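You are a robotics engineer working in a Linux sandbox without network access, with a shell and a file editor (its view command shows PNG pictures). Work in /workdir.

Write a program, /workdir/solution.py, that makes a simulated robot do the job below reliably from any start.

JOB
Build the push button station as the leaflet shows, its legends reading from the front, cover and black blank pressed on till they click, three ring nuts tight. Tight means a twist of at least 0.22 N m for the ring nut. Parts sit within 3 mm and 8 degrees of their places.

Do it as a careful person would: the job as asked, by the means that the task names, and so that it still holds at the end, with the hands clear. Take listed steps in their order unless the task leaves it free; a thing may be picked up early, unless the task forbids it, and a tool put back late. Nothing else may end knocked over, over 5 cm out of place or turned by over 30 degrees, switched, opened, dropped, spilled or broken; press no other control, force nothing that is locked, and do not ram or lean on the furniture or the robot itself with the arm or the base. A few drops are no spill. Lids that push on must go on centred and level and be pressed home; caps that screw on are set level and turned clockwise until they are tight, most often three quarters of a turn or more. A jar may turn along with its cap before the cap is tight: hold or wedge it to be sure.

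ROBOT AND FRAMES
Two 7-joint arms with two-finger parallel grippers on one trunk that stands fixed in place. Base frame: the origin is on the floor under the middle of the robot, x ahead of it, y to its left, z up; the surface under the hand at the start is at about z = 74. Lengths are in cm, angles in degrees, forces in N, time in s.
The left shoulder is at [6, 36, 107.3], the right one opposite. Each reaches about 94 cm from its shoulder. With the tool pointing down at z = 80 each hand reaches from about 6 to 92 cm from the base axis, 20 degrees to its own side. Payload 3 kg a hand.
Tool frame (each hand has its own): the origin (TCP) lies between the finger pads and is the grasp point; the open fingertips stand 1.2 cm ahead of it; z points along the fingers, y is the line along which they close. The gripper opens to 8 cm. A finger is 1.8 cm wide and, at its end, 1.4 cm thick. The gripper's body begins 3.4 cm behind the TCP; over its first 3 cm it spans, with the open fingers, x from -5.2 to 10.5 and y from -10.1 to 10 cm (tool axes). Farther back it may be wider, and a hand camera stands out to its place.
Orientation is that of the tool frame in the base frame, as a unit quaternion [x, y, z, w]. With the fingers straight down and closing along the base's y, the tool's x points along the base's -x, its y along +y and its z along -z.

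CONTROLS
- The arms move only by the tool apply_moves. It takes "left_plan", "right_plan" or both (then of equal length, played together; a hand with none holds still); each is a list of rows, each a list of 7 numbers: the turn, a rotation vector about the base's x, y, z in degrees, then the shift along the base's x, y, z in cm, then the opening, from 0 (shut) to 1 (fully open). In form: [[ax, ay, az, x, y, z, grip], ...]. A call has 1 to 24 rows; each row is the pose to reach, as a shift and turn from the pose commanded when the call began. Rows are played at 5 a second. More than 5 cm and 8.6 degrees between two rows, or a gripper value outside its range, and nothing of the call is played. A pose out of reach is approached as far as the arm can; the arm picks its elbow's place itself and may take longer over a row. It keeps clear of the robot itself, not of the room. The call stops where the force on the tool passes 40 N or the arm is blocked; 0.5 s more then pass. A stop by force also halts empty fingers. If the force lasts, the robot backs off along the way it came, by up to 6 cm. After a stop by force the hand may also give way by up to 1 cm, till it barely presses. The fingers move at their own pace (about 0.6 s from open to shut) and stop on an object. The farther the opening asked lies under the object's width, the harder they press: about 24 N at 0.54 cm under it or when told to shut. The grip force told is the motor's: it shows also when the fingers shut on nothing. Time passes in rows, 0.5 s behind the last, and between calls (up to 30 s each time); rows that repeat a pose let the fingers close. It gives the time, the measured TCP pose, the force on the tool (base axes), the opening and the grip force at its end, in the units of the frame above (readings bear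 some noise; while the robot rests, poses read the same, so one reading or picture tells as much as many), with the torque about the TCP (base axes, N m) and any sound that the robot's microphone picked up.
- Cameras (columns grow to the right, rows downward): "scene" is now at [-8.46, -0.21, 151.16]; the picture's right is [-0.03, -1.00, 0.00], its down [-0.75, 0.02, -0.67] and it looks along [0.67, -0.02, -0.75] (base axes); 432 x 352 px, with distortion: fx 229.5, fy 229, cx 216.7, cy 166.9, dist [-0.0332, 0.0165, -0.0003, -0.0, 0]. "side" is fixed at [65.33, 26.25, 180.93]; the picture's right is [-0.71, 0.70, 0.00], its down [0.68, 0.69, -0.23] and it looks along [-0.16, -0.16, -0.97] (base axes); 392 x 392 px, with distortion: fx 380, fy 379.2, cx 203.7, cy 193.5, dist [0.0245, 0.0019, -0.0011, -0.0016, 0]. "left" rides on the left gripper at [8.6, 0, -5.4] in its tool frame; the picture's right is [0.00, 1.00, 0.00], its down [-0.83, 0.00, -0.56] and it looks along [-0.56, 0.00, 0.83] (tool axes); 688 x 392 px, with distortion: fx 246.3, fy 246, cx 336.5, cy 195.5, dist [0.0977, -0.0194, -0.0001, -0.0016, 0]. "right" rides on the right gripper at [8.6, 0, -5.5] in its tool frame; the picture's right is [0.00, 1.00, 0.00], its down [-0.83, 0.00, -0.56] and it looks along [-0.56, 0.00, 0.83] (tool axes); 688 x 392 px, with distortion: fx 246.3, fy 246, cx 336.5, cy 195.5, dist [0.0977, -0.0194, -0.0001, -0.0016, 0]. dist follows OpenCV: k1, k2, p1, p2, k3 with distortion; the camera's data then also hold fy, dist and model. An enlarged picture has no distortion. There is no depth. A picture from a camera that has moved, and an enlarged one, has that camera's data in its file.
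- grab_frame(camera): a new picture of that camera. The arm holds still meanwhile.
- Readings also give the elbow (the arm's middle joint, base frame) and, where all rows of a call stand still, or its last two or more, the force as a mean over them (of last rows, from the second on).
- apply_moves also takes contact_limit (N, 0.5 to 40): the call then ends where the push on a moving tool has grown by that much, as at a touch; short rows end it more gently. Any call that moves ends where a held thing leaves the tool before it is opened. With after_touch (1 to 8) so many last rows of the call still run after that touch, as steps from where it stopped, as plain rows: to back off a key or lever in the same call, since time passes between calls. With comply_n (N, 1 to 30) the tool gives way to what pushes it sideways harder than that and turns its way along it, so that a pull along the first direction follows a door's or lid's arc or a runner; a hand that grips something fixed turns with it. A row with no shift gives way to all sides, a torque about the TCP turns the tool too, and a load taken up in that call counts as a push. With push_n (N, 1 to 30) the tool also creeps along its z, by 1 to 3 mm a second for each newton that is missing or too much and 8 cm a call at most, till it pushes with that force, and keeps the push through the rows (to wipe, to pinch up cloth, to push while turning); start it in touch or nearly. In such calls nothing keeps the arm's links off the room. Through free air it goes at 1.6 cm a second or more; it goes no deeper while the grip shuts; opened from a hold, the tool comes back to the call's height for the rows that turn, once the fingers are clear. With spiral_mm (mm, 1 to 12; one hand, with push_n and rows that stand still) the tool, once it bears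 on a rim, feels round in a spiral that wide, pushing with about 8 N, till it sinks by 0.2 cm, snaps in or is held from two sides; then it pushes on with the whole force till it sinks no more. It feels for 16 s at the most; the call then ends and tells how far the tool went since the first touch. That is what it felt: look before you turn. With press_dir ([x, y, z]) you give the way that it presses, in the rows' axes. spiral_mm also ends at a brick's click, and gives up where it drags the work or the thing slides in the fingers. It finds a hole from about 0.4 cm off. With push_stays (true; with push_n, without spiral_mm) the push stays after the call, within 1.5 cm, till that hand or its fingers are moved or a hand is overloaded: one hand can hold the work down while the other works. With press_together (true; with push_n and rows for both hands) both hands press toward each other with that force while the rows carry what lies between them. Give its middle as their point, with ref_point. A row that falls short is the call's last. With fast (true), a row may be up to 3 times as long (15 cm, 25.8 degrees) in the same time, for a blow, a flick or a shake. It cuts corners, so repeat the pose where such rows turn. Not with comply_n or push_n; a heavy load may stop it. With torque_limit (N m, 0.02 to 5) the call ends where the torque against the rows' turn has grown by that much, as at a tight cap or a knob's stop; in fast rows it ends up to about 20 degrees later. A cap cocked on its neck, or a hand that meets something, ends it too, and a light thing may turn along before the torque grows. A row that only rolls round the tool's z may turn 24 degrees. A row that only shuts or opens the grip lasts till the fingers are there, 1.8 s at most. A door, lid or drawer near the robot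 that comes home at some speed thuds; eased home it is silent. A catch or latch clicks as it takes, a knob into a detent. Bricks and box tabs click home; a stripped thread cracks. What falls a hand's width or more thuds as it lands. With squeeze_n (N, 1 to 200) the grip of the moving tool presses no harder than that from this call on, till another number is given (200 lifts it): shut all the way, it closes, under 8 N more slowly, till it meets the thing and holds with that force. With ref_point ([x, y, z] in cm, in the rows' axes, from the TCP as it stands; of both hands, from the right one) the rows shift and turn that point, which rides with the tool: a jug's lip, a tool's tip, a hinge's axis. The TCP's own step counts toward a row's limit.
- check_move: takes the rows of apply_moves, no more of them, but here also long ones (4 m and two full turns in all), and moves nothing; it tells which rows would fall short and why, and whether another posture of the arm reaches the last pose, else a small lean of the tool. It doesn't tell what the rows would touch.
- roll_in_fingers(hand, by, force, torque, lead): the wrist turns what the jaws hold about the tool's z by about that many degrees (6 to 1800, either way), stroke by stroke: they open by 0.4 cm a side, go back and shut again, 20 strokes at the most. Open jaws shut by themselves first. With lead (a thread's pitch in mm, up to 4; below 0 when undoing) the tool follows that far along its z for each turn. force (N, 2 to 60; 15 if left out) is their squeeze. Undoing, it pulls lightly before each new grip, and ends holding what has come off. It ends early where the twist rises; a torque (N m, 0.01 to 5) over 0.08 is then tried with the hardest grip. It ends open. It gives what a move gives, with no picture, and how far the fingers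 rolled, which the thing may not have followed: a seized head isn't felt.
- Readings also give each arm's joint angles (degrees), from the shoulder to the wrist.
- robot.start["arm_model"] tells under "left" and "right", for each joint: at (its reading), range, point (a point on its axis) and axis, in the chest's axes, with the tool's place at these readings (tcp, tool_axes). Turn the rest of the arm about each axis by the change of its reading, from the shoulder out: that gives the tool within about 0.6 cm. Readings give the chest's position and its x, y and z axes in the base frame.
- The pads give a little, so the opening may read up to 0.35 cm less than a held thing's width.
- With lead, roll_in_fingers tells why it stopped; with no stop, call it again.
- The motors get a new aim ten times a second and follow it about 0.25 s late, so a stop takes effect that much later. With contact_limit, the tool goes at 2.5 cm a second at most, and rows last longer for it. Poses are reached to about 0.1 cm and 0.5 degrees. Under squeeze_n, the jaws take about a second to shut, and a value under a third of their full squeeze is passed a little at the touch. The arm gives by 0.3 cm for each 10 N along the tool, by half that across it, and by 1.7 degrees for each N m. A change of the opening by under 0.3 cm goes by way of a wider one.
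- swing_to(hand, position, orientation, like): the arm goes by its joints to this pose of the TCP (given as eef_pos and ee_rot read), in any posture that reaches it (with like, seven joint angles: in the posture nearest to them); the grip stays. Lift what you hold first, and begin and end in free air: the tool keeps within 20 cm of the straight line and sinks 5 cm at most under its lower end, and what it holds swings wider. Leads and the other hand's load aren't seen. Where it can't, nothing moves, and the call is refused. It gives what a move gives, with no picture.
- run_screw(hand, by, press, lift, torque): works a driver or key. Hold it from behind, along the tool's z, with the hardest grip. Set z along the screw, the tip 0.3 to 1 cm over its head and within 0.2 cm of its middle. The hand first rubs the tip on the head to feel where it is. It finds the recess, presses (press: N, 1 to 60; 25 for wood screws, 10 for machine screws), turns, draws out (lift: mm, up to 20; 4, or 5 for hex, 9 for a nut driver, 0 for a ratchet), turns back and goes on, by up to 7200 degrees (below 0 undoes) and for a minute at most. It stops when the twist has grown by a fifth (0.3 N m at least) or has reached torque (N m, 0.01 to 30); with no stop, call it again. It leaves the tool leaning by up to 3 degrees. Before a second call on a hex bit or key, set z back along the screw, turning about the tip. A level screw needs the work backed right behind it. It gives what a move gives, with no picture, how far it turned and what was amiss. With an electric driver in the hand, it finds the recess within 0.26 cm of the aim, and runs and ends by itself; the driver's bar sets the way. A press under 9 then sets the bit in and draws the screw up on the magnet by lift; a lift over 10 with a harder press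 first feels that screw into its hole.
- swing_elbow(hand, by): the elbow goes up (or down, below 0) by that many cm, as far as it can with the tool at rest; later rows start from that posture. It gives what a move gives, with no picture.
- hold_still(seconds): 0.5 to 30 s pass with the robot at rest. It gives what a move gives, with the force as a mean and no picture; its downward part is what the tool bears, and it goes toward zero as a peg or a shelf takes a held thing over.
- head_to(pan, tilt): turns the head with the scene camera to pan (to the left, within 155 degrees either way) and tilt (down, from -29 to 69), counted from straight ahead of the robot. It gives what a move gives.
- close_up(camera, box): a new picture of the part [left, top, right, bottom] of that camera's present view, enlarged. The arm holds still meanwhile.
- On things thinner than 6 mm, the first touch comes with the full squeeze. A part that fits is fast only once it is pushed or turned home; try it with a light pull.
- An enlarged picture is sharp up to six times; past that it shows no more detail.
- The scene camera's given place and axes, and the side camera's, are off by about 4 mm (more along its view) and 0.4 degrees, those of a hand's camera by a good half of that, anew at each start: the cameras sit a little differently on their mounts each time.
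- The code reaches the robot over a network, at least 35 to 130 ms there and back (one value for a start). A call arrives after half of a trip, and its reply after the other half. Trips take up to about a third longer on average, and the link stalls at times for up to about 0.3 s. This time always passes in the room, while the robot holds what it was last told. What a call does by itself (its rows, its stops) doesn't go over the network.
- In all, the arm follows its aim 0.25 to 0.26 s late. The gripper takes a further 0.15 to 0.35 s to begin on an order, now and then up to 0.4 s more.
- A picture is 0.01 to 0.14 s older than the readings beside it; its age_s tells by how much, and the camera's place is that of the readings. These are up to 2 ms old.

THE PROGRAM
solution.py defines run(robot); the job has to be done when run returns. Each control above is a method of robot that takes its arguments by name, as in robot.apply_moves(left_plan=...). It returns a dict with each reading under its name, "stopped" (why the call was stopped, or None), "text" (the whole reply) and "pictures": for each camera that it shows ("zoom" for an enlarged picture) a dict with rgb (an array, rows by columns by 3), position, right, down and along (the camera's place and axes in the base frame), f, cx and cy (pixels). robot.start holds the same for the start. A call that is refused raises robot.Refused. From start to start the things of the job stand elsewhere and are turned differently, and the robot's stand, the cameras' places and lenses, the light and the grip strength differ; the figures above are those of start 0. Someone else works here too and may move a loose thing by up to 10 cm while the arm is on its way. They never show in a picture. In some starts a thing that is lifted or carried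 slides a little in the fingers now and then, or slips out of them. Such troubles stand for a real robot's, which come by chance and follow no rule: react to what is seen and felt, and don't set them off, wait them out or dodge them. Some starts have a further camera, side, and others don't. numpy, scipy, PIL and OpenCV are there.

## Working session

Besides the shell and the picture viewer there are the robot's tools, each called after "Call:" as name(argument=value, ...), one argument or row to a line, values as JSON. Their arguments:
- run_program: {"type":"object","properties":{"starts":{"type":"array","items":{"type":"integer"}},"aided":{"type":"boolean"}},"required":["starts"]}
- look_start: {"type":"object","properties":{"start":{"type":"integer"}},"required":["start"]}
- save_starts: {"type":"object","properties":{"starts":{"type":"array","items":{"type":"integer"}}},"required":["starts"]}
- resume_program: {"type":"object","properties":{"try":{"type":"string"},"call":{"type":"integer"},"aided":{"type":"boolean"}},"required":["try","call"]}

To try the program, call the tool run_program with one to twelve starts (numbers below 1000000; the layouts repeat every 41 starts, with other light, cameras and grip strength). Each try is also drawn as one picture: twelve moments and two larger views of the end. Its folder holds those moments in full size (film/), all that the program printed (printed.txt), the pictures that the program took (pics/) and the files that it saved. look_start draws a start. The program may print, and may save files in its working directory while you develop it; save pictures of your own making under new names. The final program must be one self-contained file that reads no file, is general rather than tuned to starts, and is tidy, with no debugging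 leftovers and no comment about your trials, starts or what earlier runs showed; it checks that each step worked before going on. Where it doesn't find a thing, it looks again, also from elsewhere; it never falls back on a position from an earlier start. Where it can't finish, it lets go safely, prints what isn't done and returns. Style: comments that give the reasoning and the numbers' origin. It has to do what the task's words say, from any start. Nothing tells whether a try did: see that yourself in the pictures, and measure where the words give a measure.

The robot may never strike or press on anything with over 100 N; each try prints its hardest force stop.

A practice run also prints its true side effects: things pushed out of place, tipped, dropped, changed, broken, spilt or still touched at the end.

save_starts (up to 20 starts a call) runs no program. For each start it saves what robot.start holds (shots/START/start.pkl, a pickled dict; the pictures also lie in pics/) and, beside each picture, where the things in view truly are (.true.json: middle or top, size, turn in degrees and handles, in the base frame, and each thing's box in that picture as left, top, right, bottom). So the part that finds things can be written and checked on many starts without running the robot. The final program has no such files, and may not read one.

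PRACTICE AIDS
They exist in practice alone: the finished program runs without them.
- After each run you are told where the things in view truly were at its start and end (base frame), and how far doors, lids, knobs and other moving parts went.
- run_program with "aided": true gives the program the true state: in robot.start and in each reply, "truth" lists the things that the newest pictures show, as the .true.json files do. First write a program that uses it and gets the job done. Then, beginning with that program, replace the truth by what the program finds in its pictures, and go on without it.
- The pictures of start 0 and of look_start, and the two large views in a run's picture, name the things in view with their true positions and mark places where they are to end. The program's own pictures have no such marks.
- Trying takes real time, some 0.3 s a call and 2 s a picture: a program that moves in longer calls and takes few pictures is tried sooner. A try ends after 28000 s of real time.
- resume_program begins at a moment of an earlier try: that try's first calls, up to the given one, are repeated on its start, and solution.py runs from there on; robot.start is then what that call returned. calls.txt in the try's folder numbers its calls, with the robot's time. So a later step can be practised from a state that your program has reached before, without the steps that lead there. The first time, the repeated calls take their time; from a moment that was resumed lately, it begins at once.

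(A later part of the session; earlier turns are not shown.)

```bash
cd /workdir; cat src/e_find.py src/f_arm.py
```

```text
# ---------------------------------------------------------------- finding by colour

DIRECTIONS = unit(np.random.default_rng(1).normal(size=(400, 3)))


class Finder:
    """Finds a shape by how well its paints, and the bench around it, match a picture.

    leans: the angles about its y at which it may rest; stand: the height of its rails.
    """

    def __init__(self, shape, leans=(0,), headings=180, stand=0.0, rim='ground'):
        self.shape, self.leans, self.stand = shape, np.array(leans, float), stand
        self.headings = headings
        skin, paint = shape.skin, shape.paint
        if rim:
            # A strip of bench round the part and in its holes tells it from larger things.
            rest = pose(turn=(0, leans[0], 0))
            corners = apply(rest, shape.corners)
            step = 0.3 + shape.radius / 20
            axes = [np.arange(low - 3 * step, high + 3 * step, step) for low, high in zip(corners.min(0), corners.max(0))]
            bench = apply(inv(rest), np.stack(np.meshgrid(*axes[:2], corners[:, 2].min()), -1).reshape(-1, 3))
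            away = shape.distance(bench + rest[2, :3] * shape.middle[2] * 1.5)
            bench = bench[(away > 0.5 * step) & (away < 2 * step)]
            skin = np.r_[skin, np.c_[bench, np.tile((*rest[2, :3], step ** 2), (len(bench), 1))]]
            paint = np.r_[paint, [rim] * len(bench)]
        # The area that each point shows from each direction, nothing where the part hides it.
        shown = np.maximum(DIRECTIONS @ skin[:, 3:6].T, 0) * skin[:, 6]
        way, point = np.nonzero(shown)
        shown[way, point] *= ~shape.hides(skin[point, :3], DIRECTIONS[way])
        used = shown.any(0)
        self.points, self.shown = skin[used, :3], shown[:, used]
        self.names, self.paint = np.unique(paint[used], return_inverse=True)
        say = np.sqrt(np.bincount(self.paint, self.shown.sum(0)))
        self.say = say / say.sum()                  # a small paint, like the gland's brass, still counts

    def poses(self, rows, level):
        """Rows of x, y (of the middle), heading and lean, as poses resting on the bench."""
        T = spin(rows[:, 2]) @ pose(turn=np.outer(rows[:, 3], (0, 1, 0)))
        low = (self.shape.corners @ T[:, 2, :3].T).min(0)
        middle = T[:, :3, :3] @ self.shape.middle
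        return at(T, np.c_[rows[:, :2] - middle[:, :2], level + self.stand - low])

    def weigh(self, T, view, maps):
        """For a stack of poses, each point's area and how well its paint matches."""
        local = inv(view.camera) @ T
        eye = inv(local)[:, :3, 3] - self.shape.middle
        uv = view.pixels(apply(local, self.points))
        u, v = np.moveaxis(np.clip(np.round(uv), 0, np.array(maps.shape[:0:-1]) - 1).astype(int), -1, 0)
        return self.shown[(eye @ DIRECTIONS.T).argmax(1)], np.where(view.inside(uv), maps[self.paint, v, u], 0.4)

    def maps(self, view, known=()):
        """The paint maps, where what is known already counts neither for nor against."""
        maps = np.stack([view.paints[name] for name in self.names])
        for shape, T in known:
            mask = view.covered([(shape, T)])
            for k, name in enumerate(self.names):
                if name in shape.paint or name in ('metal', 'mirror', 'black', 'white', 'print'):
                    maps[k][mask] = np.minimum(maps[k][mask], 0.3)
                elif name in ('ground', 'bare'):
                    maps[k][mask] = 0.5
        return maps

    def match(self, T, view, maps=None):
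        """How well the paints match at T: a geometric mean, so that none may be missing."""
        area, fit = (a[0] for a in self.weigh(T[None], view, self.maps(view) if maps is None else maps))
        shares = np.bincount(self.paint, area * fit) / (np.bincount(self.paint, area) + 0.3)
        return np.prod((shares + 0.005) ** self.say)

    def search(self, view, known=(), near=None, within=None, tries=5):
        """The likeliest poses in the view, best first, each with its match."""
        rng = np.random.default_rng(0)
        maps = self.maps(view, known)
        # Seeds are the places on the bench around which all the paints are present.
        height = self.poses(np.array([[0, 0, 0, self.leans[0]]]), BOARD)[0, 2] @ (*self.shape.middle, 1)
        blur = min(self.shape.radius * 0.8, 11)
        heat = np.prod([ndimage.gaussian_filter((view.plan(m * view.bench, height) > 0.5) * 1.0, blur)
                        for m in maps[self.say > 0.15]], axis=0)
        heat *= ndimage.gaussian_filter(view.plan(view.paints['ground'], height), self.shape.radius + 5) > 0.22
        heat *= view.plan(view.bench, TABLE) > 0.5
        heat *= in_bounds(PLAN) if near is None else norm(PLAN - near[:2], axis=-1) < within
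        peaks = np.argwhere((heat == ndimage.maximum_filter(heat, 7)) & (heat > 0.03 * heat.max()))
        board, wood = (ndimage.gaussian_filter(view.plan(view.paints[name], BOARD), 3) for name in ('board', 'wood'))

        def placed(rows):
            return self.poses(rows, np.where(on_plan(board > wood, rows), BOARD, TABLE))

        wander = np.array([0.3, 0.3, 0, 0]) * self.shape.radius + (0, 0, 20, np.ptp(self.leans) / 6)

        def best_of(rows, keep):
            rows[:, 3] = np.clip(rows[:, 3], self.leans.min(), self.leans.max())
            area, fit = self.weigh(placed(rows), view, maps)
            merit = (area * (2 * fit - 1)).sum(1)
            return rows[np.argsort(-merit)[:keep]], merit.max()

        def scattered(peak, n):
            return np.c_[PLAN[tuple(peak)] + rng.normal(size=(n, 2)) * wander[:2],
                         rng.uniform(-1, 1, n) * self.headings, rng.choice(self.leans, n)]

        peaks = sorted(peaks, key=lambda p: -heat[tuple(p)])[:40]
        if len(peaks) > tries:
            peaks = peaks[:2] + sorted(peaks[2:], key=lambda p: -best_of(scattered(p, 200), 1)[1])[:tries - 2]
        found = []
        for peak in peaks:
            best = best_of(scattered(peak, 900), 60)[0]
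            for k, keep in enumerate((30, 15, 8, 4, 2, 1), 1):
                others = best[rng.integers(len(best), size=300)] + rng.normal(size=(300, 4)) * wander * 0.62 ** k
                best = best_of(np.r_[best, others], keep)[0]
            T = placed(best)[0]
            found.append((self.match(T, view, maps), T))
        return sorted(found, key=lambda f: -f[0])


@lru_cache(None)
def finder(shape):
    settings = {'operator': dict(leans=(0, 0, 0, 20, 40, 60, 89, 89, 89), rim=None),
                'leaflet': dict(leans=(-63,), headings=40), 'nut': dict(rim='bare')}
    return Finder(shape, stand=RAILS.get(shape.kind, 0), **settings.get(shape.kind, {}))


def sight(shape, view, known=(), last=None, tries=5):
    """Finds by colour, then checks and refines by edges; gives (score, pose), best first.

    With the pose in which it was last seen, it is looked for there and as far around as it may have been moved.
    """
    kind, search = shape.kind, finder(shape)
    maps = search.maps(view, known)
    candidates = search.search(view, known, None if last is None else apply(last, shape.middle), 14, tries)
    # Colour alone hardly tells these parts from themselves turned about.
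    turns = {'box': (0, 180), 'cover': (0, 180), 'plate': (0, 90, 180, 270), 'nut': (0, 22.5)}.get(kind, (0,))
    spread = {'operator': (0.3, 0.3, 0.3, 7, 7, 7), 'cover': (0.4, 0.4, 0.4, 2, 2, 1.5), 'box': (0.4, 0.4, 0.01, 0.01, 0.01, 1.5),
              'leaflet': (1, 1, 0.01, 0.5, 0.5, 2)}.get(kind, (0.3, 0.3, 0.25, 0.5, 0.5, 8))
    starts = [] if last is None else [last]
    for k, (match, T) in enumerate(candidates):
        twin = any(norm(apply(T, shape.middle) - apply(other, shape.middle)) < 0.7 for _, other in candidates[:k])
        if match > max(0.3, 0.65 * candidates[0][0]) and not twin:
            starts.append(T)

    def scored(T):
        T, quality = measure(shape, T, [view], spread)
        # Where the gland is hidden, the box is taken to stand with its front to the robot.
        return search.match(T, view, maps) * quality * (0.6 if kind == 'box' and T[0, 0] < 0 else 1), T

    return sorted((max((scored(T @ spin(turn)) for turn in turns), key=lambda f: f[0]) for T in starts), key=lambda f: -f[0])


class Hunter(Finder):
    """Finds a part in any attitude, also on or against other things, in views from several sides."""

    def __init__(self, shape):
        super().__init__(shape, rim=None)
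        rng = np.random.default_rng(0)
        some = rng.permutation(len(self.points))[:90]
        self.points, self.paint, self.shown = self.points[some], self.paint[some], self.shown[:, some]
        self.shown = self.shown / self.shown.sum(1).mean()
        self.edges = rng.permutation(shape.edges[~shape.edges[:, 6:].any(1)])[:90, :6]
        way, point = np.indices((len(DIRECTIONS), len(self.edges))).reshape(2, -1)
        self.clear = ~shape.hides(self.edges[point, :3], DIRECTIONS[way]).reshape(len(DIRECTIONS), -1)

    def maps(self, view, known=()):
        """The paint maps, halved where the bench or a known thing would look the same."""
        expected = view.paints['bare'].copy()
        for paint, pixels in view.outlines(known):
            if paint:
                expected[pixels] = view.paints[paint][pixels]
        maps = np.stack([view.paints[name] * (1 - expected / 2) for name in self.names])
        maps[:, view.covered(view.hand)] = 0.45
        return maps

    @staticmethod
    def lines(view, known, widths):
        """For each width (px) and six directions, how much nearer than usual a pixel is to an unexplained edge."""
        dx, dy = cv2.Sobel(view.tone, -1, 1, 0), cv2.Sobel(view.tone, -1, 0, 1)
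        angle = np.arctan2(-2 * (dx * dy).sum(-1), (dy * dy - dx * dx).sum(-1))      # twice the edge's own
        edges = cv2.Canny((view.tone * 15.9).astype(np.uint8), 16, 30) > 0
        rows = np.concatenate([apply(T, (rows := visible_edges(shape, T, view))[:, :3] + np.multiply.outer((-0.2, 0.2), rows[:, 3:]))
                               for shape, T in known], axis=1)
        ends = view.project(rows).swapaxes(0, 1)
        along = 2 * np.arctan2(*(ends[:, 1] - ends[:, 0]).T[::-1])
        distances = []
        for direction in np.arange(6) * np.pi / 3:
            explained = np.zeros(edges.shape, np.uint8)
            cv2.polylines(explained, np.round(ends[np.cos(along - direction) > 0.4]).astype(np.int32), False, 1, 3)
            found = edges & (np.cos(angle - direction) > 0.7) & (explained == 0)
            distances.append(cv2.distanceTransform((~found).astype(np.uint8), cv2.DIST_L2, 3))
        near = [[np.exp(-(np.minimum(d, 99) / width) ** 2 / 2) for d in distances] for width in widths]
        return np.array([[m - cv2.GaussianBlur(m, (0, 0), 3 * widths[0]) for m in maps] for maps in near])

    def merit(self, T, view, maps, lines):
        area, fit = self.weigh(T, view, maps)
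        local = inv(view.camera) @ T
        points, ways = apply(local, self.edges[:, :3]), self.edges[:, 3:] @ local[:, :3, :3].swapaxes(1, 2)
        du, dv = np.moveaxis(ways[..., :2] - points[..., :2] * ways[..., 2:] / points[..., 2:], -1, 0)
        u, v = np.moveaxis(np.clip(np.round(view.pixels(points)), 0, np.array(lines.shape[:0:-1]) - 1).astype(int), -1, 0)
        met = lines[np.round(np.arctan2(dv, du) * 6 / np.pi).astype(int) % 6, v, u]
        clear = self.clear[((inv(local)[:, :3, 3] - self.shape.middle) @ DIRECTIONS.T).argmax(1)]
        return (area * (2 * fit - 1)).sum(1) + 3 * (met * clear).sum(1) / clear.sum(1)

    def hunt(self, views, known, point, levels, starts):
        """(score, pose) within 14 cm of the point, best first. levels: a plan of the bench's height."""
        shape, rng = self.shape, np.random.default_rng(0)
        relief = levels.copy()
        for other, T in known:
            skin = apply(T, other.fine_skin[:, :3])
            np.maximum.at(relief, plan_cells(skin), skin[:, 2])
        relief = ndimage.minimum_filter(relief, 2)
        maps = [self.maps(view, known) for view in views]
        lines = [self.lines(view, known, np.array([0.25, 0.1]) * view.f / norm(view.camera[:3, 3] - point)) for view in views]

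        def resting(count):
            """Dropped at random: flat, on a side or upside down, and tilted by little or much."""
            attitudes = spin(rng.uniform(0, 360, count)) @ pose(turn=np.outer(rng.choice((0, 0, 90, 180), count), (0, 1, 0)))
            turns = rng.normal(size=(count, 3)) * rng.choice((1, 15, 35), (count, 1))
            T = pose(point + rng.uniform(-14, 14, (count, 3)), turns) @ attitudes @ spin(90 * rng.integers(4, size=count)) @ pose(-shape.middle)
            under = apply(T, self.edges[:, :3])
            T[:, 2, 3] += (on_plan(relief, under) - under[..., 2]).max(1)
            return T

        def best_of(T, sharp, cells, each):
            """The best few in each of the best cells of 1.5 cm, so that no one place takes all."""
            merit = sum(self.merit(T, view, m, edges[sharp]) for view, m, edges in zip(views, maps, lines))
            T = T[np.argsort(-merit)[:4000]]
            cell = np.round(apply(T, shape.middle[None])[:, 0] / 1.5) @ (1, 1e3, 1e6)
            return np.concatenate([T[cell == c][:each] for c in list(dict.fromkeys(cell))[:cells]])

        best = np.concatenate([best_of(resting(20000), 0, 150, 4) for _ in range(8)])
        for k, (cells, each) in enumerate(((80, 8), (40, 8), (24, 6), (16, 4), (10, 3), (7, 1))):
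            wander = rng.normal(size=(12000, 6)) * np.repeat((0.5, 30 / shape.radius), 3) * 0.72 ** k
            others = nudged(best[rng.integers(len(best), size=len(wander))] @ pose(shape.middle), wander) @ pose(-shape.middle)
            best = best_of(np.r_[best, others], int(k > 2), cells, each)
        found = []
        for T in (*starts, *best):
            T, quality = measure(shape, T, views, (0.25, 0.25, 0.25, *[15 / shape.radius] * 3))
            area, fit = np.concatenate([self.weigh(T[None], view, m) for view, m in zip(views, maps)], axis=1)
            found.append((quality * np.sqrt((area * fit).sum() / area.sum()), T))
        return sorted(found, key=lambda f: -f[0])


@lru_cache(None)
def hunter(shape):
    return Hunter(shape)

# ---------------------------------------------------------------- arms

class Setback(Exception):
    """A step did not work out: the hand is freed, and the part is looked for and tried again."""


class Link:
    """The robot, and a count of the catches that are shut: one more at each snap, one less at each pop."""

    def __init__(self, robot):
        self.robot, self.start, self.Refused, self.catches = robot, robot.start, robot.Refused, 0

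    def __getattr__(self, name):
        def call(**arguments):
            reply = getattr(self.robot, name)(**arguments)
            heard = str(reply.get('heard'))
            self.catches += heard.count('snap') - heard.count('pop')
            return reply
        return call


def yaw_and_lean(T):
    """A tool's orientation as a turn about the vertical and the lean (a rotation vector) after it."""
    lean = unit(np.cross((0, 0, -1), T[..., :3, 2])) * tilt(T @ DOWN)[..., None]
    return heading(pose(turn=-lean) @ T @ DOWN), lean


def backed(T, by):
    """The tool's pose drawn back along its fingers."""
    return T @ pose((0, 0, -by))


class Arm:
    def __init__(self, robot, side):
        self.robot, self.side, self.reading = robot, side, robot.start
        self.sign = 1 if side == 'left' else -1
        self.shoulder = np.add(robot.start['chest position'], robot.start['arm_model'][side]['point'][0])
        self.rest = at(DOWN, self.shoulder + (23, 27 * self.sign, -2))      # out of the head camera's view
        self.opening = 8.0
        self.held, self.in_hand = None, None        # the part's name, and its pose in the tool frame
        self.span = 0.0                             # the opening at which it was gripped
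        self.lost = {}                              # parts that slipped out, and where
        self.lens = robot.start['pictures'][side]
        self.mount = inv(self.tool) @ camera_pose(self.lens)
        self.correction = np.eye(4)                 # how the camera really sits on its mount

    @property
    def tool(self):
        return pose(self.reading[self.side + '_eef_pos'],
                    Rotation.from_quat(self.reading[self.side + '_ee_rot']).as_rotvec(degrees=True))

    @property
    def width(self):
        return self.reading[self.side + '_gripper_width']

    @property
    def twist(self):
        return self.reading[self.side + '_ft_torque'][2]

    def wrist(self, T):
        """The middle of the wrist: by the arm's model 20.7 cm behind the TCP, 8.8 cm toward the shoulder."""
        behind = backed(T, 20.7)[..., :3, 3]
        inward = unit((self.shoulder - behind) * (1, 1, 0))
        return behind + 8.8 * (pose(turn=yaw_and_lean(T)[1])[..., :3, :3] @ inward[..., None])[..., 0]

    def mid_yaw(self, T):
        """The yaw at which the last joint is in the middle of its range, 164 degrees from each end."""
        out = backed(T, 20.7)[..., :3, 3] - self.shoulder
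        return np.degrees(np.arctan2(out[..., 1], out[..., 0])) - 45 * self.sign

    def roll(self, T):
        return wrapped(yaw_and_lean(T)[0] - self.mid_yaw(T))

    def effort(self, T):
        """How awkward these poses are. The arm is straight at 71 cm from shoulder to wrist."""
        stretch, roll = norm(self.wrist(T) - self.shoulder, axis=-1), abs(self.roll(T))
        effort = np.maximum(abs(stretch - 47) - 15, 0) / 3 + (roll / 100) ** 3 + tilt(T @ DOWN) / 12
        return np.where((stretch > 70.5) | (stretch < 22) | (roll > 162), np.inf, effort)

    def route(self, *poses, step=4.4, turn=7.6, least=0):
        """Rows from the first pose through the others, in arcs round the shoulder and the way that the last joint can."""
        keys, path = [], []
        for T in poses:
            x, y, z = T[:3, 3] - self.shoulder
            keys.append(np.r_[np.arctan2(y, x), np.hypot(x, y), z, yaw_and_lean(T)[1], self.mid_yaw(T) + self.roll(T)])
        for a, b in zip(keys, keys[1:]):
            d = b - a
            length = norm(d[:3] * (max(a[1], b[1]), 1, 1))
            rows = int(np.ceil(max(length / step, (norm(d[3:6]) + abs(d[6])) / turn, least) - 1e-3))
            path += [pose(self.shoulder + (k[1] * np.cos(k[0]), k[1] * np.sin(k[0]), k[2]), k[3:6]) @ spin(k[6]) @ DOWN
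                     for k in np.linspace(a, b, rows + 1)[1:]]
        return path or [poses[-1]]

    def plan(self, path):
        tool = self.tool
        return {self.side + '_plan': [[*map(float, turn_between(tool, T)), *map(float, T[:3, 3] - tool[:3, 3]),
                                       self.opening / 8] for T in path]}

    def can_follow(self, *poses):
        routes = (self.route(self.tool, *poses, step=step, turn=1.5 * step) for step in (15, 25, 60))
        try:
            reply = self.robot.check_move(**self.plan(next((rows for rows in routes if len(rows) <= 24), poses)))
        except self.robot.Refused:
            return False
        return self.side + ' hand would fall short' not in reply

    def play(self, path, **options):
        """One call; true if it ran to its end."""
        self.reading = self.robot.apply_moves(**self.plan(path), **options)
        if self.held and self.width < self.span / 2:
            name, self.held = self.held, None
            self.lost[name] = self.tool @ self.in_hand
            raise Setback(f'the {name} slipped out of the fingers')
        if self.held and self.width < self.span - 0.3:
            if abs(self.width - 2.3) < 0.2 and SHAPES[self.held].kind == 'operator':
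                self.in_hand = self.in_hand @ pose((0, 0, -2.2))        # it hangs by its cap
            self.span = self.width
            raise Setback(f'the {self.held} has slid in the fingers')
        return not self.reading['stopped']

    def follow(self, path, **options):
        """Plays the path call by call, as long as the arm keeps up with it."""
        return all(np.less(gap(self.tool, path[k]), (4.95, 8.55)).all() and self.play(path[k:k + 24], **options)
                   for k in range(0, len(path), 24))

    def move(self, *poses, step=4.4, rest=1):
        """A move through free air. Before a picture the arm needs about 4 rows to come to rest."""
        path = self.route(self.tool, *poses, step=step)
        self.follow(path + path[-1:] * rest)
        distance, angle = gap(self.tool, poses[-1])
        if distance > 1.2 or angle > 5:
            raise Setback(f'the {self.side} arm stopped {distance:.1f} cm and {angle:.0f} degrees short')

    def settle(self, goal, within=0.04):
        """Rows count from the pose last commanded, so asking again for what is missing takes up the error."""
        for _ in range(5):
            off = (goal - self.tool)[:3, 3]
            if norm(off * (1, 1, 0.5)) < within and gap(self.tool, goal)[1] < 0.7:
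                break
            aim = nudged(self.tool, 0.7 * np.r_[off, turn_between(self.tool, goal)])
            self.play(self.route(self.tool, aim) + [aim])

    def feel(self, goal, step, limit):
        """Goes toward the goal; gives the distance that is left if it meets something, else 0."""
        start = self.tool
        if self.follow(self.route(start, goal, step=step), contact_limit=limit):
            return 0.0
        return (goal - self.tool)[:3, 3] @ unit((goal - start)[:3, 3])

    def press(self, force, rows=6, **options):
        self.play([self.tool] * rows, push_n=force, press_dir=[0, 0, -1], **options)

    def screw(self, angle, torque, lead):
        """Turns what is between the fingers clockwise, and ends open; true if the torque was reached."""
        self.held = None
        self.reading = self.robot.roll_in_fingers(hand=self.side, by=angle, force=15, torque=torque, lead=lead)
        self.opening = self.width
        return 'torque asked for' in str(self.reading['stopped'])

    @property
    def joints(self):
        return np.array(self.reading[self.side + '_joint angles'])

    def unroll(self):
        """Turns the last joint back from near its end, where the pose no longer tells which end that is."""
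        if abs(self.joints[6]) > 110:
            self.play([self.tool @ spin(angle * self.sign * np.sign(self.joints[6])) for angle in range(10, 91, 10)])

    def unwind(self):
        """Swings to the rest pose in a plain posture: rows alone can wind joints up to their ends."""
        x, y, _ = self.rest[:3, 3] - self.shoulder
        bearing = -self.sign * np.degrees(np.arctan2(y, x))
        self.reading = self.robot.swing_to(hand=self.side, position=[float(v) for v in self.rest[:3, 3]],
                                           orientation=[0, 1, 0, 0], like=[bearing, -25, 0, 140, 0, 65, bearing])

    def open(self, opening):
        self.held, self.opening = None, min(opening, 8.0)
        self.play([self.tool])

    def shut(self):
        self.opening = 0.0
        self.play([self.tool])
        self.span = self.width

    def picture(self, points=None):
        """An undistorted picture of the whole view or, enlarged, of the part that holds these points."""
        size = np.array(self.lens['rgb'].shape[1::-1])
        middle, half = size / 2, size / 2
        if points is not None:
            local = apply(inv(self.tool @ self.mount), points)
            uv = (self.lens['cx'], self.lens['cy']) + self.lens['f'] * local[:, :2] / np.maximum(local[:, 2:], 1)
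            half = half * np.clip(((np.ptp(uv, axis=0) + 50) / size).max(), 0.3, 1)
            middle = np.clip((uv.min(0) + uv.max(0)) / 2, half, size - half)
        reply = self.robot.close_up(camera=self.side, box=[float(v) for v in (*(middle - half), *(middle + half))])
        view = View(reply['pictures']['zoom'], self.correction)
        view.tool = view.given @ inv(self.mount)
        view.hand = [(fingers(round(self.width, 1)), view.tool)]
        return view
```

```bash
cd /workdir; cat src/g_cell.py
```

```text
# ---------------------------------------------------------------- what stands where

SEEN = 0.22         # least score of a sighting, and least share of its edges that a part shows
OVER_ALL = 84.0     # 2 cm over a standing operator, wherever someone may have put it


def best_fit(shape, others, views, likely, spread, axes=np.eye(4)):
    """Measures from the likely pose and spread; the others have to fit clearly better to be believed."""
    narrow = measure(shape, likely[0], views, likely[1], axes)
    wide = max((measure(shape, T, views, spread, axes) for T in others), key=lambda fit: fit[1])
    return wide if wide[1] > 1.1 * narrow[1] else narrow


def attitudes(leans):
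    """The tool pointing down at many yaws and these leans: the angles and the poses."""
    yaws, leans = np.reshape(np.meshgrid(range(-180, 180, 15), leans), (2, -1))
    return yaws, leans, spin(yaws) @ pose(turn=np.outer(leans, (0, 1, 0))) @ DOWN


class Cell:
    """Keeps the places of all things up to date, and the hands clear of them."""

    def __init__(self, robot):
        self.robot = Link(robot)
        self.arms = [Arm(self.robot, side) for side in ('left', 'right')]
        self.places = {}                    # poses of the leaflet, the box and the loose parts
        self.built = ()                     # names of the parts in their seats
        self.clutter = np.zeros((0, 3))     # points on large things that are no part of the kit
        self.rails = np.zeros((0, 3))       # points on the rails near the part that was last looked at
        self.strayed = set()                # parts that may lie anyhow, after a setback
        self.bench, self.board, self.vacant = None, None, None      # plans of table top, board and bare board
        self.head_error = np.zeros(3)       # by how much the head camera misplaces things

    def seat(self, name):
        return self.places['box'] @ SEATS[name]

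    def on_seat(self, name, within):
        """Whether a part that is not yet fastened lies in or just over its seat."""
        if name not in SEATS:
            return False
        off = (self.places[name] - self.seat(name))[:3, 3]
        return norm(off * (1, 1, 0.3)) < within and tilt(self.places[name]) < 25 * within

    def things(self, *but):
        """(shape, pose) of all that is known and in no hand."""
        poses = {**self.places, **{name: self.seat(name) for name in self.built}}
        return [(SHAPES[name], T) for name, T in poses.items() if name not in (*but, *(arm.held for arm in self.arms))]

    def obstacles(self, *but):
        return np.concatenate([self.rails] + [apply(T, shape.points) for shape, T in self.things(*but)])

    # ------------------------------------------------------------ keeping clear

    def clearance(self, arm, T, opening, points, floor=BOARD):
        """The least gap between the hand at T and the points or the bench."""
        local = apply(inv(T), points)
        near = np.r_[local[(abs(local - (0, 0, -12)) < (15, 15, 20)).all(1)], [(0, 0, 99)]]
        wrist = arm.wrist(T)
        body = min(HAND.distance(near).min(), HAND.lowest(T) - BOARD,
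                   min(norm(points - wrist, axis=1).min(initial=99), wrist[2] - BOARD) - 7)
        tips = fingers(round(opening, 1))
        return min(body - 0.3, tips.distance(near).min(), 5 * (tips.lowest(T) - floor) + 0.3)

    def crowding(self, arm, T, opening, points, floor=BOARD):
        """A price for working at T. The clutter's size is a guess, so it forbids nothing."""
        room = self.clearance(arm, T, opening, points, floor)
        if room < 0.05:
            return np.inf
        return 4 * max(1.2 - room, 0) + 3 * np.clip(1 - self.clearance(arm, T, opening, self.clutter, 0), 0, 4)

    def room(self, arm, T, points):
        """The least gap that the hand at T, with what it holds, leaves."""
        room = self.clearance(arm, T, max(arm.opening, arm.width), points, 0)
        if arm.held:
            room = min(room, SHAPES[arm.held].distance(apply(inv(T @ arm.in_hand), points)).min(initial=99))
        return room

    def travel(self, arm, goal):
        """Up, across over all that may stand on the bench, and down."""
        if tilt(arm.tool @ DOWN) > 40 > tilt(goal @ DOWN) and not arm.held and norm((goal - arm.tool)[:2, 3]) > 1:
            # The wrist comes out of a steep lean best at the spot where it went into it.
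            self.travel(arm, at(spin(yaw_and_lean(arm.tool)[0]) @ DOWN, (*arm.tool[:2, 3], OVER_ALL + 4)))
        start, points = arm.tool, np.r_[self.obstacles(), self.clutter]
        load = [(HAND, np.eye(4)), (fingers(8), np.eye(4))] + ([(SHAPES[arm.held], arm.in_hand)] if arm.held else [])

        def over(T, rise, back):
            low = min(shape.lowest(T @ grip) for shape, grip in load)
            inward = unit((arm.shoulder - T[:3, 3]) * (1, 1, 0))
            return pose(back * inward + (0, 0, max(OVER_ALL + rise - low, 0))) @ T

        enough, ways = min(2, self.room(arm, start, points), self.room(arm, goal, points)) - 0.1, []
        for rise, back in sorted(((r, b) for r in range(0, 22, 3) for b in (0, 7, 14)), key=sum):
            via = over(start, rise, back), over(goal, rise, back)
            ways.append((min(self.room(arm, T, points) for T in arm.route(start, *via, goal, step=2.5, turn=12)), via))
            if ways[-1][0] > enough:
                break
        arm.move(*max(ways, key=lambda way: way[0])[1], goal, rest=4)

    def carry(self, arm, goal):
        """Takes the held part round things rather than over them, and no higher than it must."""
        shape, start, points = SHAPES[arm.held], arm.tool, np.r_[self.obstacles(), self.clutter]
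        if np.less(gap(start, goal), (3, 5)).all() and self.room(arm, start, points) > 1:
            return arm.move(goal, rest=4)
        bends = np.random.default_rng(0).normal(size=(400, 2, 3)) * np.linspace(0, 20, 400)[:, None, None] * (1, 1, 0)

        def bent(bends, rows):
            line = np.array([start] + arm.route(start, goal, step=99, turn=999, least=rows))
            share = np.linspace(0, 1, len(line))[:, None]
            return pose(3 * share * (1 - share) * np.c_[1 - share, share] @ bends) @ line

        ways = bent(bends, 12)
        foot = apply(ways @ arm.in_hand, shape.points[::len(shape.points) // 12])[..., :2]
        risk = (8 * np.clip(1 - spatial.cKDTree(points[:, :2]).query(foot, distance_upper_bound=4)[0] / 4, 0, 1)
                + 1 * ~on_plan(self.vacant, foot) + 20 * ~on_plan(self.bench, foot)).max(-1)
        steps = norm(np.diff(ways[..., :2, 3], axis=1), axis=-1)
        cost = (steps * (2 + risk[:, 1:] + risk[:, :-1])).sum(1) / 2 + np.minimum(arm.effort(ways), 99).sum(1)
        best = cost.argmin()
        way = bent(bends[best], min(max(steps[best].max() * 3, len(arm.route(start, goal, turn=7)), 2), 21))
        way[:, 2, 3] += BOARD + 2.5 - shape.lowest(way @ arm.in_hand)
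        way[[0, -1]] = start, goal
        for T in way:
            while self.room(arm, T, points) < 2 and T[2, 3] < 110:
                T[2, 3] += 0.7
        way[:, 2, 3] = ndimage.maximum_filter1d(way[:, 2, 3], 3)
        if arm.can_follow(*way, goal):
            arm.move(*way, goal, rest=4)
        else:
            self.travel(arm, goal)

    def park(self, arm):
        if gap(arm.tool, arm.rest)[0] > 5:
            self.travel(arm, arm.rest)
        if abs(arm.joints[[2, 4]]).max() > 45:
            arm.unwind()

    def reaches(self, arm, *poses):
        """Whether the arm can go through these poses. Only one arm is over the bench at a time."""
        self.park(self.arms[arm is self.arms[0]])
        return arm.can_follow(*poses)

    # ------------------------------------------------------------ the head camera

    def head_view(self):
        """The bench, put together from three enlargements, with both arms out of the way."""
        for arm in self.arms:
            self.park(arm)
        self.robot.head_to(pan=-3, tilt=52)
        self.robot.hold_still(seconds=0.5)
        size = np.array(self.robot.start['pictures']['scene']['rgb'].shape[1::-1])

        def enlarged(low, high):
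            return self.robot.close_up(camera='scene', box=[float(v) for v in (*low, *high)])['pictures']['zoom']

        wide, tiles = enlarged((0, 0), size), []
        for y in (30, -8, -46):
            uv = View(wide).project([(50, y, BOARD), (50, y - 30, BOARD)])
            half = size / size[0] * norm(uv[1] - uv[0])
            middle = np.clip(uv[0], half, size - half)
            tiles.append(enlarged(middle - half, middle + half))
        view = View(stitched(wide, tiles))
        view.camera = pose(-self.head_error) @ view.camera
        return view

    def survey(self):
        """Looks for all that has no known place, large things first: what is found masks the rest."""
        view = self.head_view()
        for name in sorted(SHAPES, key=lambda name: -SHAPES[name].radius):
            if name not in (*self.places, *self.built):
                shape = station_shape(self.built) if name == 'box' else SHAPES[name]
                found = sight(shape, view, self.things() if 'box' in self.places else [], tries=7)
                if found and found[0][0] > 0.6 * SEEN:
                    self.places[name] = found[0][1]
        self.bench = ndimage.binary_erosion(view.plan(view.bench, TABLE) > 0.5, iterations=10)
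        self.vacant = ndimage.binary_erosion(ndimage.gaussian_filter(view.plan(view.paints['board'], BOARD), 1) > 0.5,
                                             iterations=3)
        outline = cv2.convexHull(np.argwhere(ndimage.binary_opening(self.vacant, iterations=3))[:, ::-1].astype(np.int32))
        self.board = cv2.fillConvexPoly(np.zeros(self.vacant.shape, np.uint8), outline, 1) > 0
        # A column over the bench may be filled as far up as the picture shows no bench behind it.
        filled = (1 - view.paints['ground']) * (1 - view.paints['metal']) * (1 - view.paints['white']) > 0.5
        filled &= ~ndimage.binary_dilation(view.covered(self.things()), iterations=6)
        filled = cv2.morphologyEx(filled.astype(np.uint8), cv2.MORPH_CLOSE, np.ones((5, 5)))
        filled = cv2.morphologyEx(filled, cv2.MORPH_OPEN, np.ones((21, 21))) * view.bench
        levels = np.arange(TABLE + 1, TABLE + 16, 2)
        columns = np.cumprod([view.plan(filled, z) > 0.5 for z in levels], axis=0)[:, ::4, ::4]
        level, i, j = np.nonzero(columns)
        self.clutter = np.c_[PLAN[::4, ::4][i, j], levels[level]]

    # ------------------------------------------------------------ the hand cameras

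    def go_over(self, options, opening, rise, but=None):
        """Of (price, arm, pose), goes `rise` over the best that has room and is in reach; gives arm and pose."""
        points = self.obstacles(but)
        options = [(cost + self.crowding(arm, T, opening, points), arm, T) for cost, arm, T in cheapest(options, 200)]
        for _, arm, T in cheapest(options, 12):
            if self.reaches(arm, raised(T, rise)):
                self.travel(arm, raised(T, rise))
                return arm, T
        raise Setback('no hand gets there')

    def go_and_face(self, arms, point, distance, yaw=0, lean=0):
        """Aims a hand camera at the point, from as near to this yaw and lean as can be; gives the arm."""
        yaws, leans, turned = attitudes((-30, -15, 0, 15, 30))
        wish, options = abs(wrapped(yaws - yaw)) / 20 + abs(leans - lean) / 6, []
        for rank, arm in enumerate(arms):
            poses = at(turned, point - turned[:, :3, :3] @ apply(arm.mount, (0, 0, distance)) - (0, 0, 1))
            options += [(cost + 4 * rank, arm, T) for cost, T in zip(wish + arm.effort(poses), poses)]
        return self.go_over(options, 8, 1)[0]

    def handiest(self, *points):
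        """The arms, that one first which best reaches all these points."""
        poses = pose(np.array(points) + (0, 0, 4))
        return sorted(self.arms, key=lambda arm: abs(norm(arm.wrist(poses @ DOWN) - arm.shoulder, axis=1) - 44).max()
                      + 3 * (gap(arm.tool, arm.rest)[0] < 5))

    def spot(self, name, view):
        """Looks on the bench for a thing, around its last place; true if it is there."""
        shape = station_shape(self.built) if name == 'box' else SHAPES[name]
        point = apply(self.places[name], shape.middle)
        view.blockers = view.hand + self.things(name, *self.built * (name == 'box'))
        found = sight(shape, view, view.blockers, self.places[name])
        found.sort(key=lambda f: norm(apply(f[1], shape.middle) - point) / 50 - f[0])
        if found and found[0][0] > SEEN:
            self.places[name] = found[0][1]
        return bool(found) and found[0][0] > SEEN

    def hunt(self, name, arm, views):
        """Looks from two more sides for a part that may lie anyhow; true if it is there."""
        shape, last = SHAPES[name], self.places[name]
        starts = [last] + ([self.places[name]] if self.spot(name, views[0]) else [])
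        point = np.r_[apply(last, shape.middle)[:2], BOARD + 3]
        for turn in (105, -105):
            with suppress(Setback):
                self.go_and_face([arm], point, 23 + shape.radius / 2, yaw_and_lean(views[0].tool)[0] + turn)
                views.append(arm.picture(point + (10 + shape.radius) * np.r_[np.eye(3), -np.eye(3)] * (1, 1, 0.3)))
        for view in views:
            self.see_station(view)
            view.blockers = view.hand + self.things(name)
        levels = np.where(ndimage.binary_dilation(self.board, iterations=3), BOARD, TABLE)
        twins = [apply(T, shape.middle) for other, T in self.things(name) if other is shape]
        for score, T in hunter(shape).hunt(views, self.things(name), point, levels, starts):
            if score > SEEN and all(norm(apply(T, shape.middle) - twin) > 1 for twin in twins):
                self.places[name] = T
                return True
        return False

    def locate(self, name, arms=None):
        """Finds a thing with a hand camera: around its last place, else after a new survey, else at the station."""
        shape = SHAPES[name]
        for yaw in (0, 75, -75):
            if name not in self.places:
                self.survey()
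            if name in SEATS:
                self.places.setdefault(name, self.seat(name))
            if name in self.places:
                point = apply(self.places[name], shape.middle)
                goal = self.places.get('box', self.places[name]) @ SEATS.get(name, np.eye(4))
                arm = self.go_and_face(arms or self.handiest(point, goal[:3, 3]), point, 19 + shape.radius / 2, yaw)
                views = [arm.picture()]
                if name not in self.strayed and self.spot(name, views[0]) or name in SEATS and self.hunt(name, arm, views):
                    self.see_rails(name, views[0])
                    if shape.kind == 'plate':
                        self.places[name] = by_legend(shape, self.places[name], views)
                    return arm, views
                del self.places[name]
        raise Setback(f'the {name} is not to be seen')

    def see_rails(self, name, view):
        """The rails near a part: wood on the board, where both their foot and their top would show it."""
        wood = view.paints['wood'] * ~view.covered(view.hand + self.things())
        spots = np.mgrid[-8:8:0.2, -8:8:0.2, 0:1].reshape(3, -1).T + (*self.places[name][:2, 3], BOARD)
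        found = on_plan(self.board, spots)
        for height in (0.15, 0.75):
            found &= sample(wood, view.project(spots + (0, 0, height))[None])[0] > 0.5
        self.rails = np.r_[spots[found] + (0, 0, 0.4), spots[found] + (0, 0, 0.85)]

    def see_neighbours(self, name, view):
        """The head camera's places are too rough for the gaps between the parts, and may be out of date."""
        for other in self.places.keys() & SEATS.keys() - {name}:
            shape, T = SHAPES[other], self.places[other]
            point = apply(T, shape.middle)
            if norm(point - self.places[name][:3, 3]) < 14 and view.inside(view.project([point]), 30).all():
                view.blockers = view.hand + self.things(other)
                T, quality = measure(shape, T, [view], (0.5, 0.5, 0.3, 1, 1, 10))
                if quality > 2 * SEEN:
                    self.places[other] = T
                elif not view.hidden(point[None]).any():
                    self.spot(other, view)

    def calibrate(self, arm):
        """Finds how the camera sits on its mount: the box has to be at one place in all views."""
        views = self.locate('box', [arm])[1]
        box = self.places['box']
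        for yaw, lean in ((-75, 0), (0, 30), (75, 0)):
            self.go_and_face([arm], apply(box, BOX.middle), 20, yaw, lean)
            views.append(arm.picture(apply(box, BOX.corners)))
            views[-1].blockers = views[-1].hand + self.things('box')

        def places(x, view):
            return nudged(box, (x[0], x[1], 0, 0, 0, x[2])), view.given @ pose(x[3:6], x[6:])

        # The mount's spread is the one that the robot's description gives.
        x, quality = align(BOX, views, places, (0.3, 0.3, 0.5, 0.25, 0.25, 0.45, 0.3, 0.3, 0.3))
        if quality < 2 * SEEN:
            raise Setback(f'the views of the {arm.side} camera disagree')
        self.places['box'], arm.correction = places(x, views[0])[0], pose(x[3:6], x[6:])

    def see_station(self, view, *blockers):
        """Measures the station anew, as it slides at a touch; false if it is not about where it was."""
        shape = station_shape(self.built)
        view.blockers = view.hand + list(blockers) + self.things('box', *self.built)
        T, quality = measure(shape, self.places['box'], [view], (0.25, 0.25, 0.03, 0.01, 0.01, 1.5))
        if quality > 1.5 * SEEN:
            self.places['box'] = at(T, (*T[:2, 3], BOARD))
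        return quality > 1.5 * SEEN


def cheapest(options, count):
    return sorted((option for option in options if option[0] < np.inf), key=lambda option: option[0])[:count]
```

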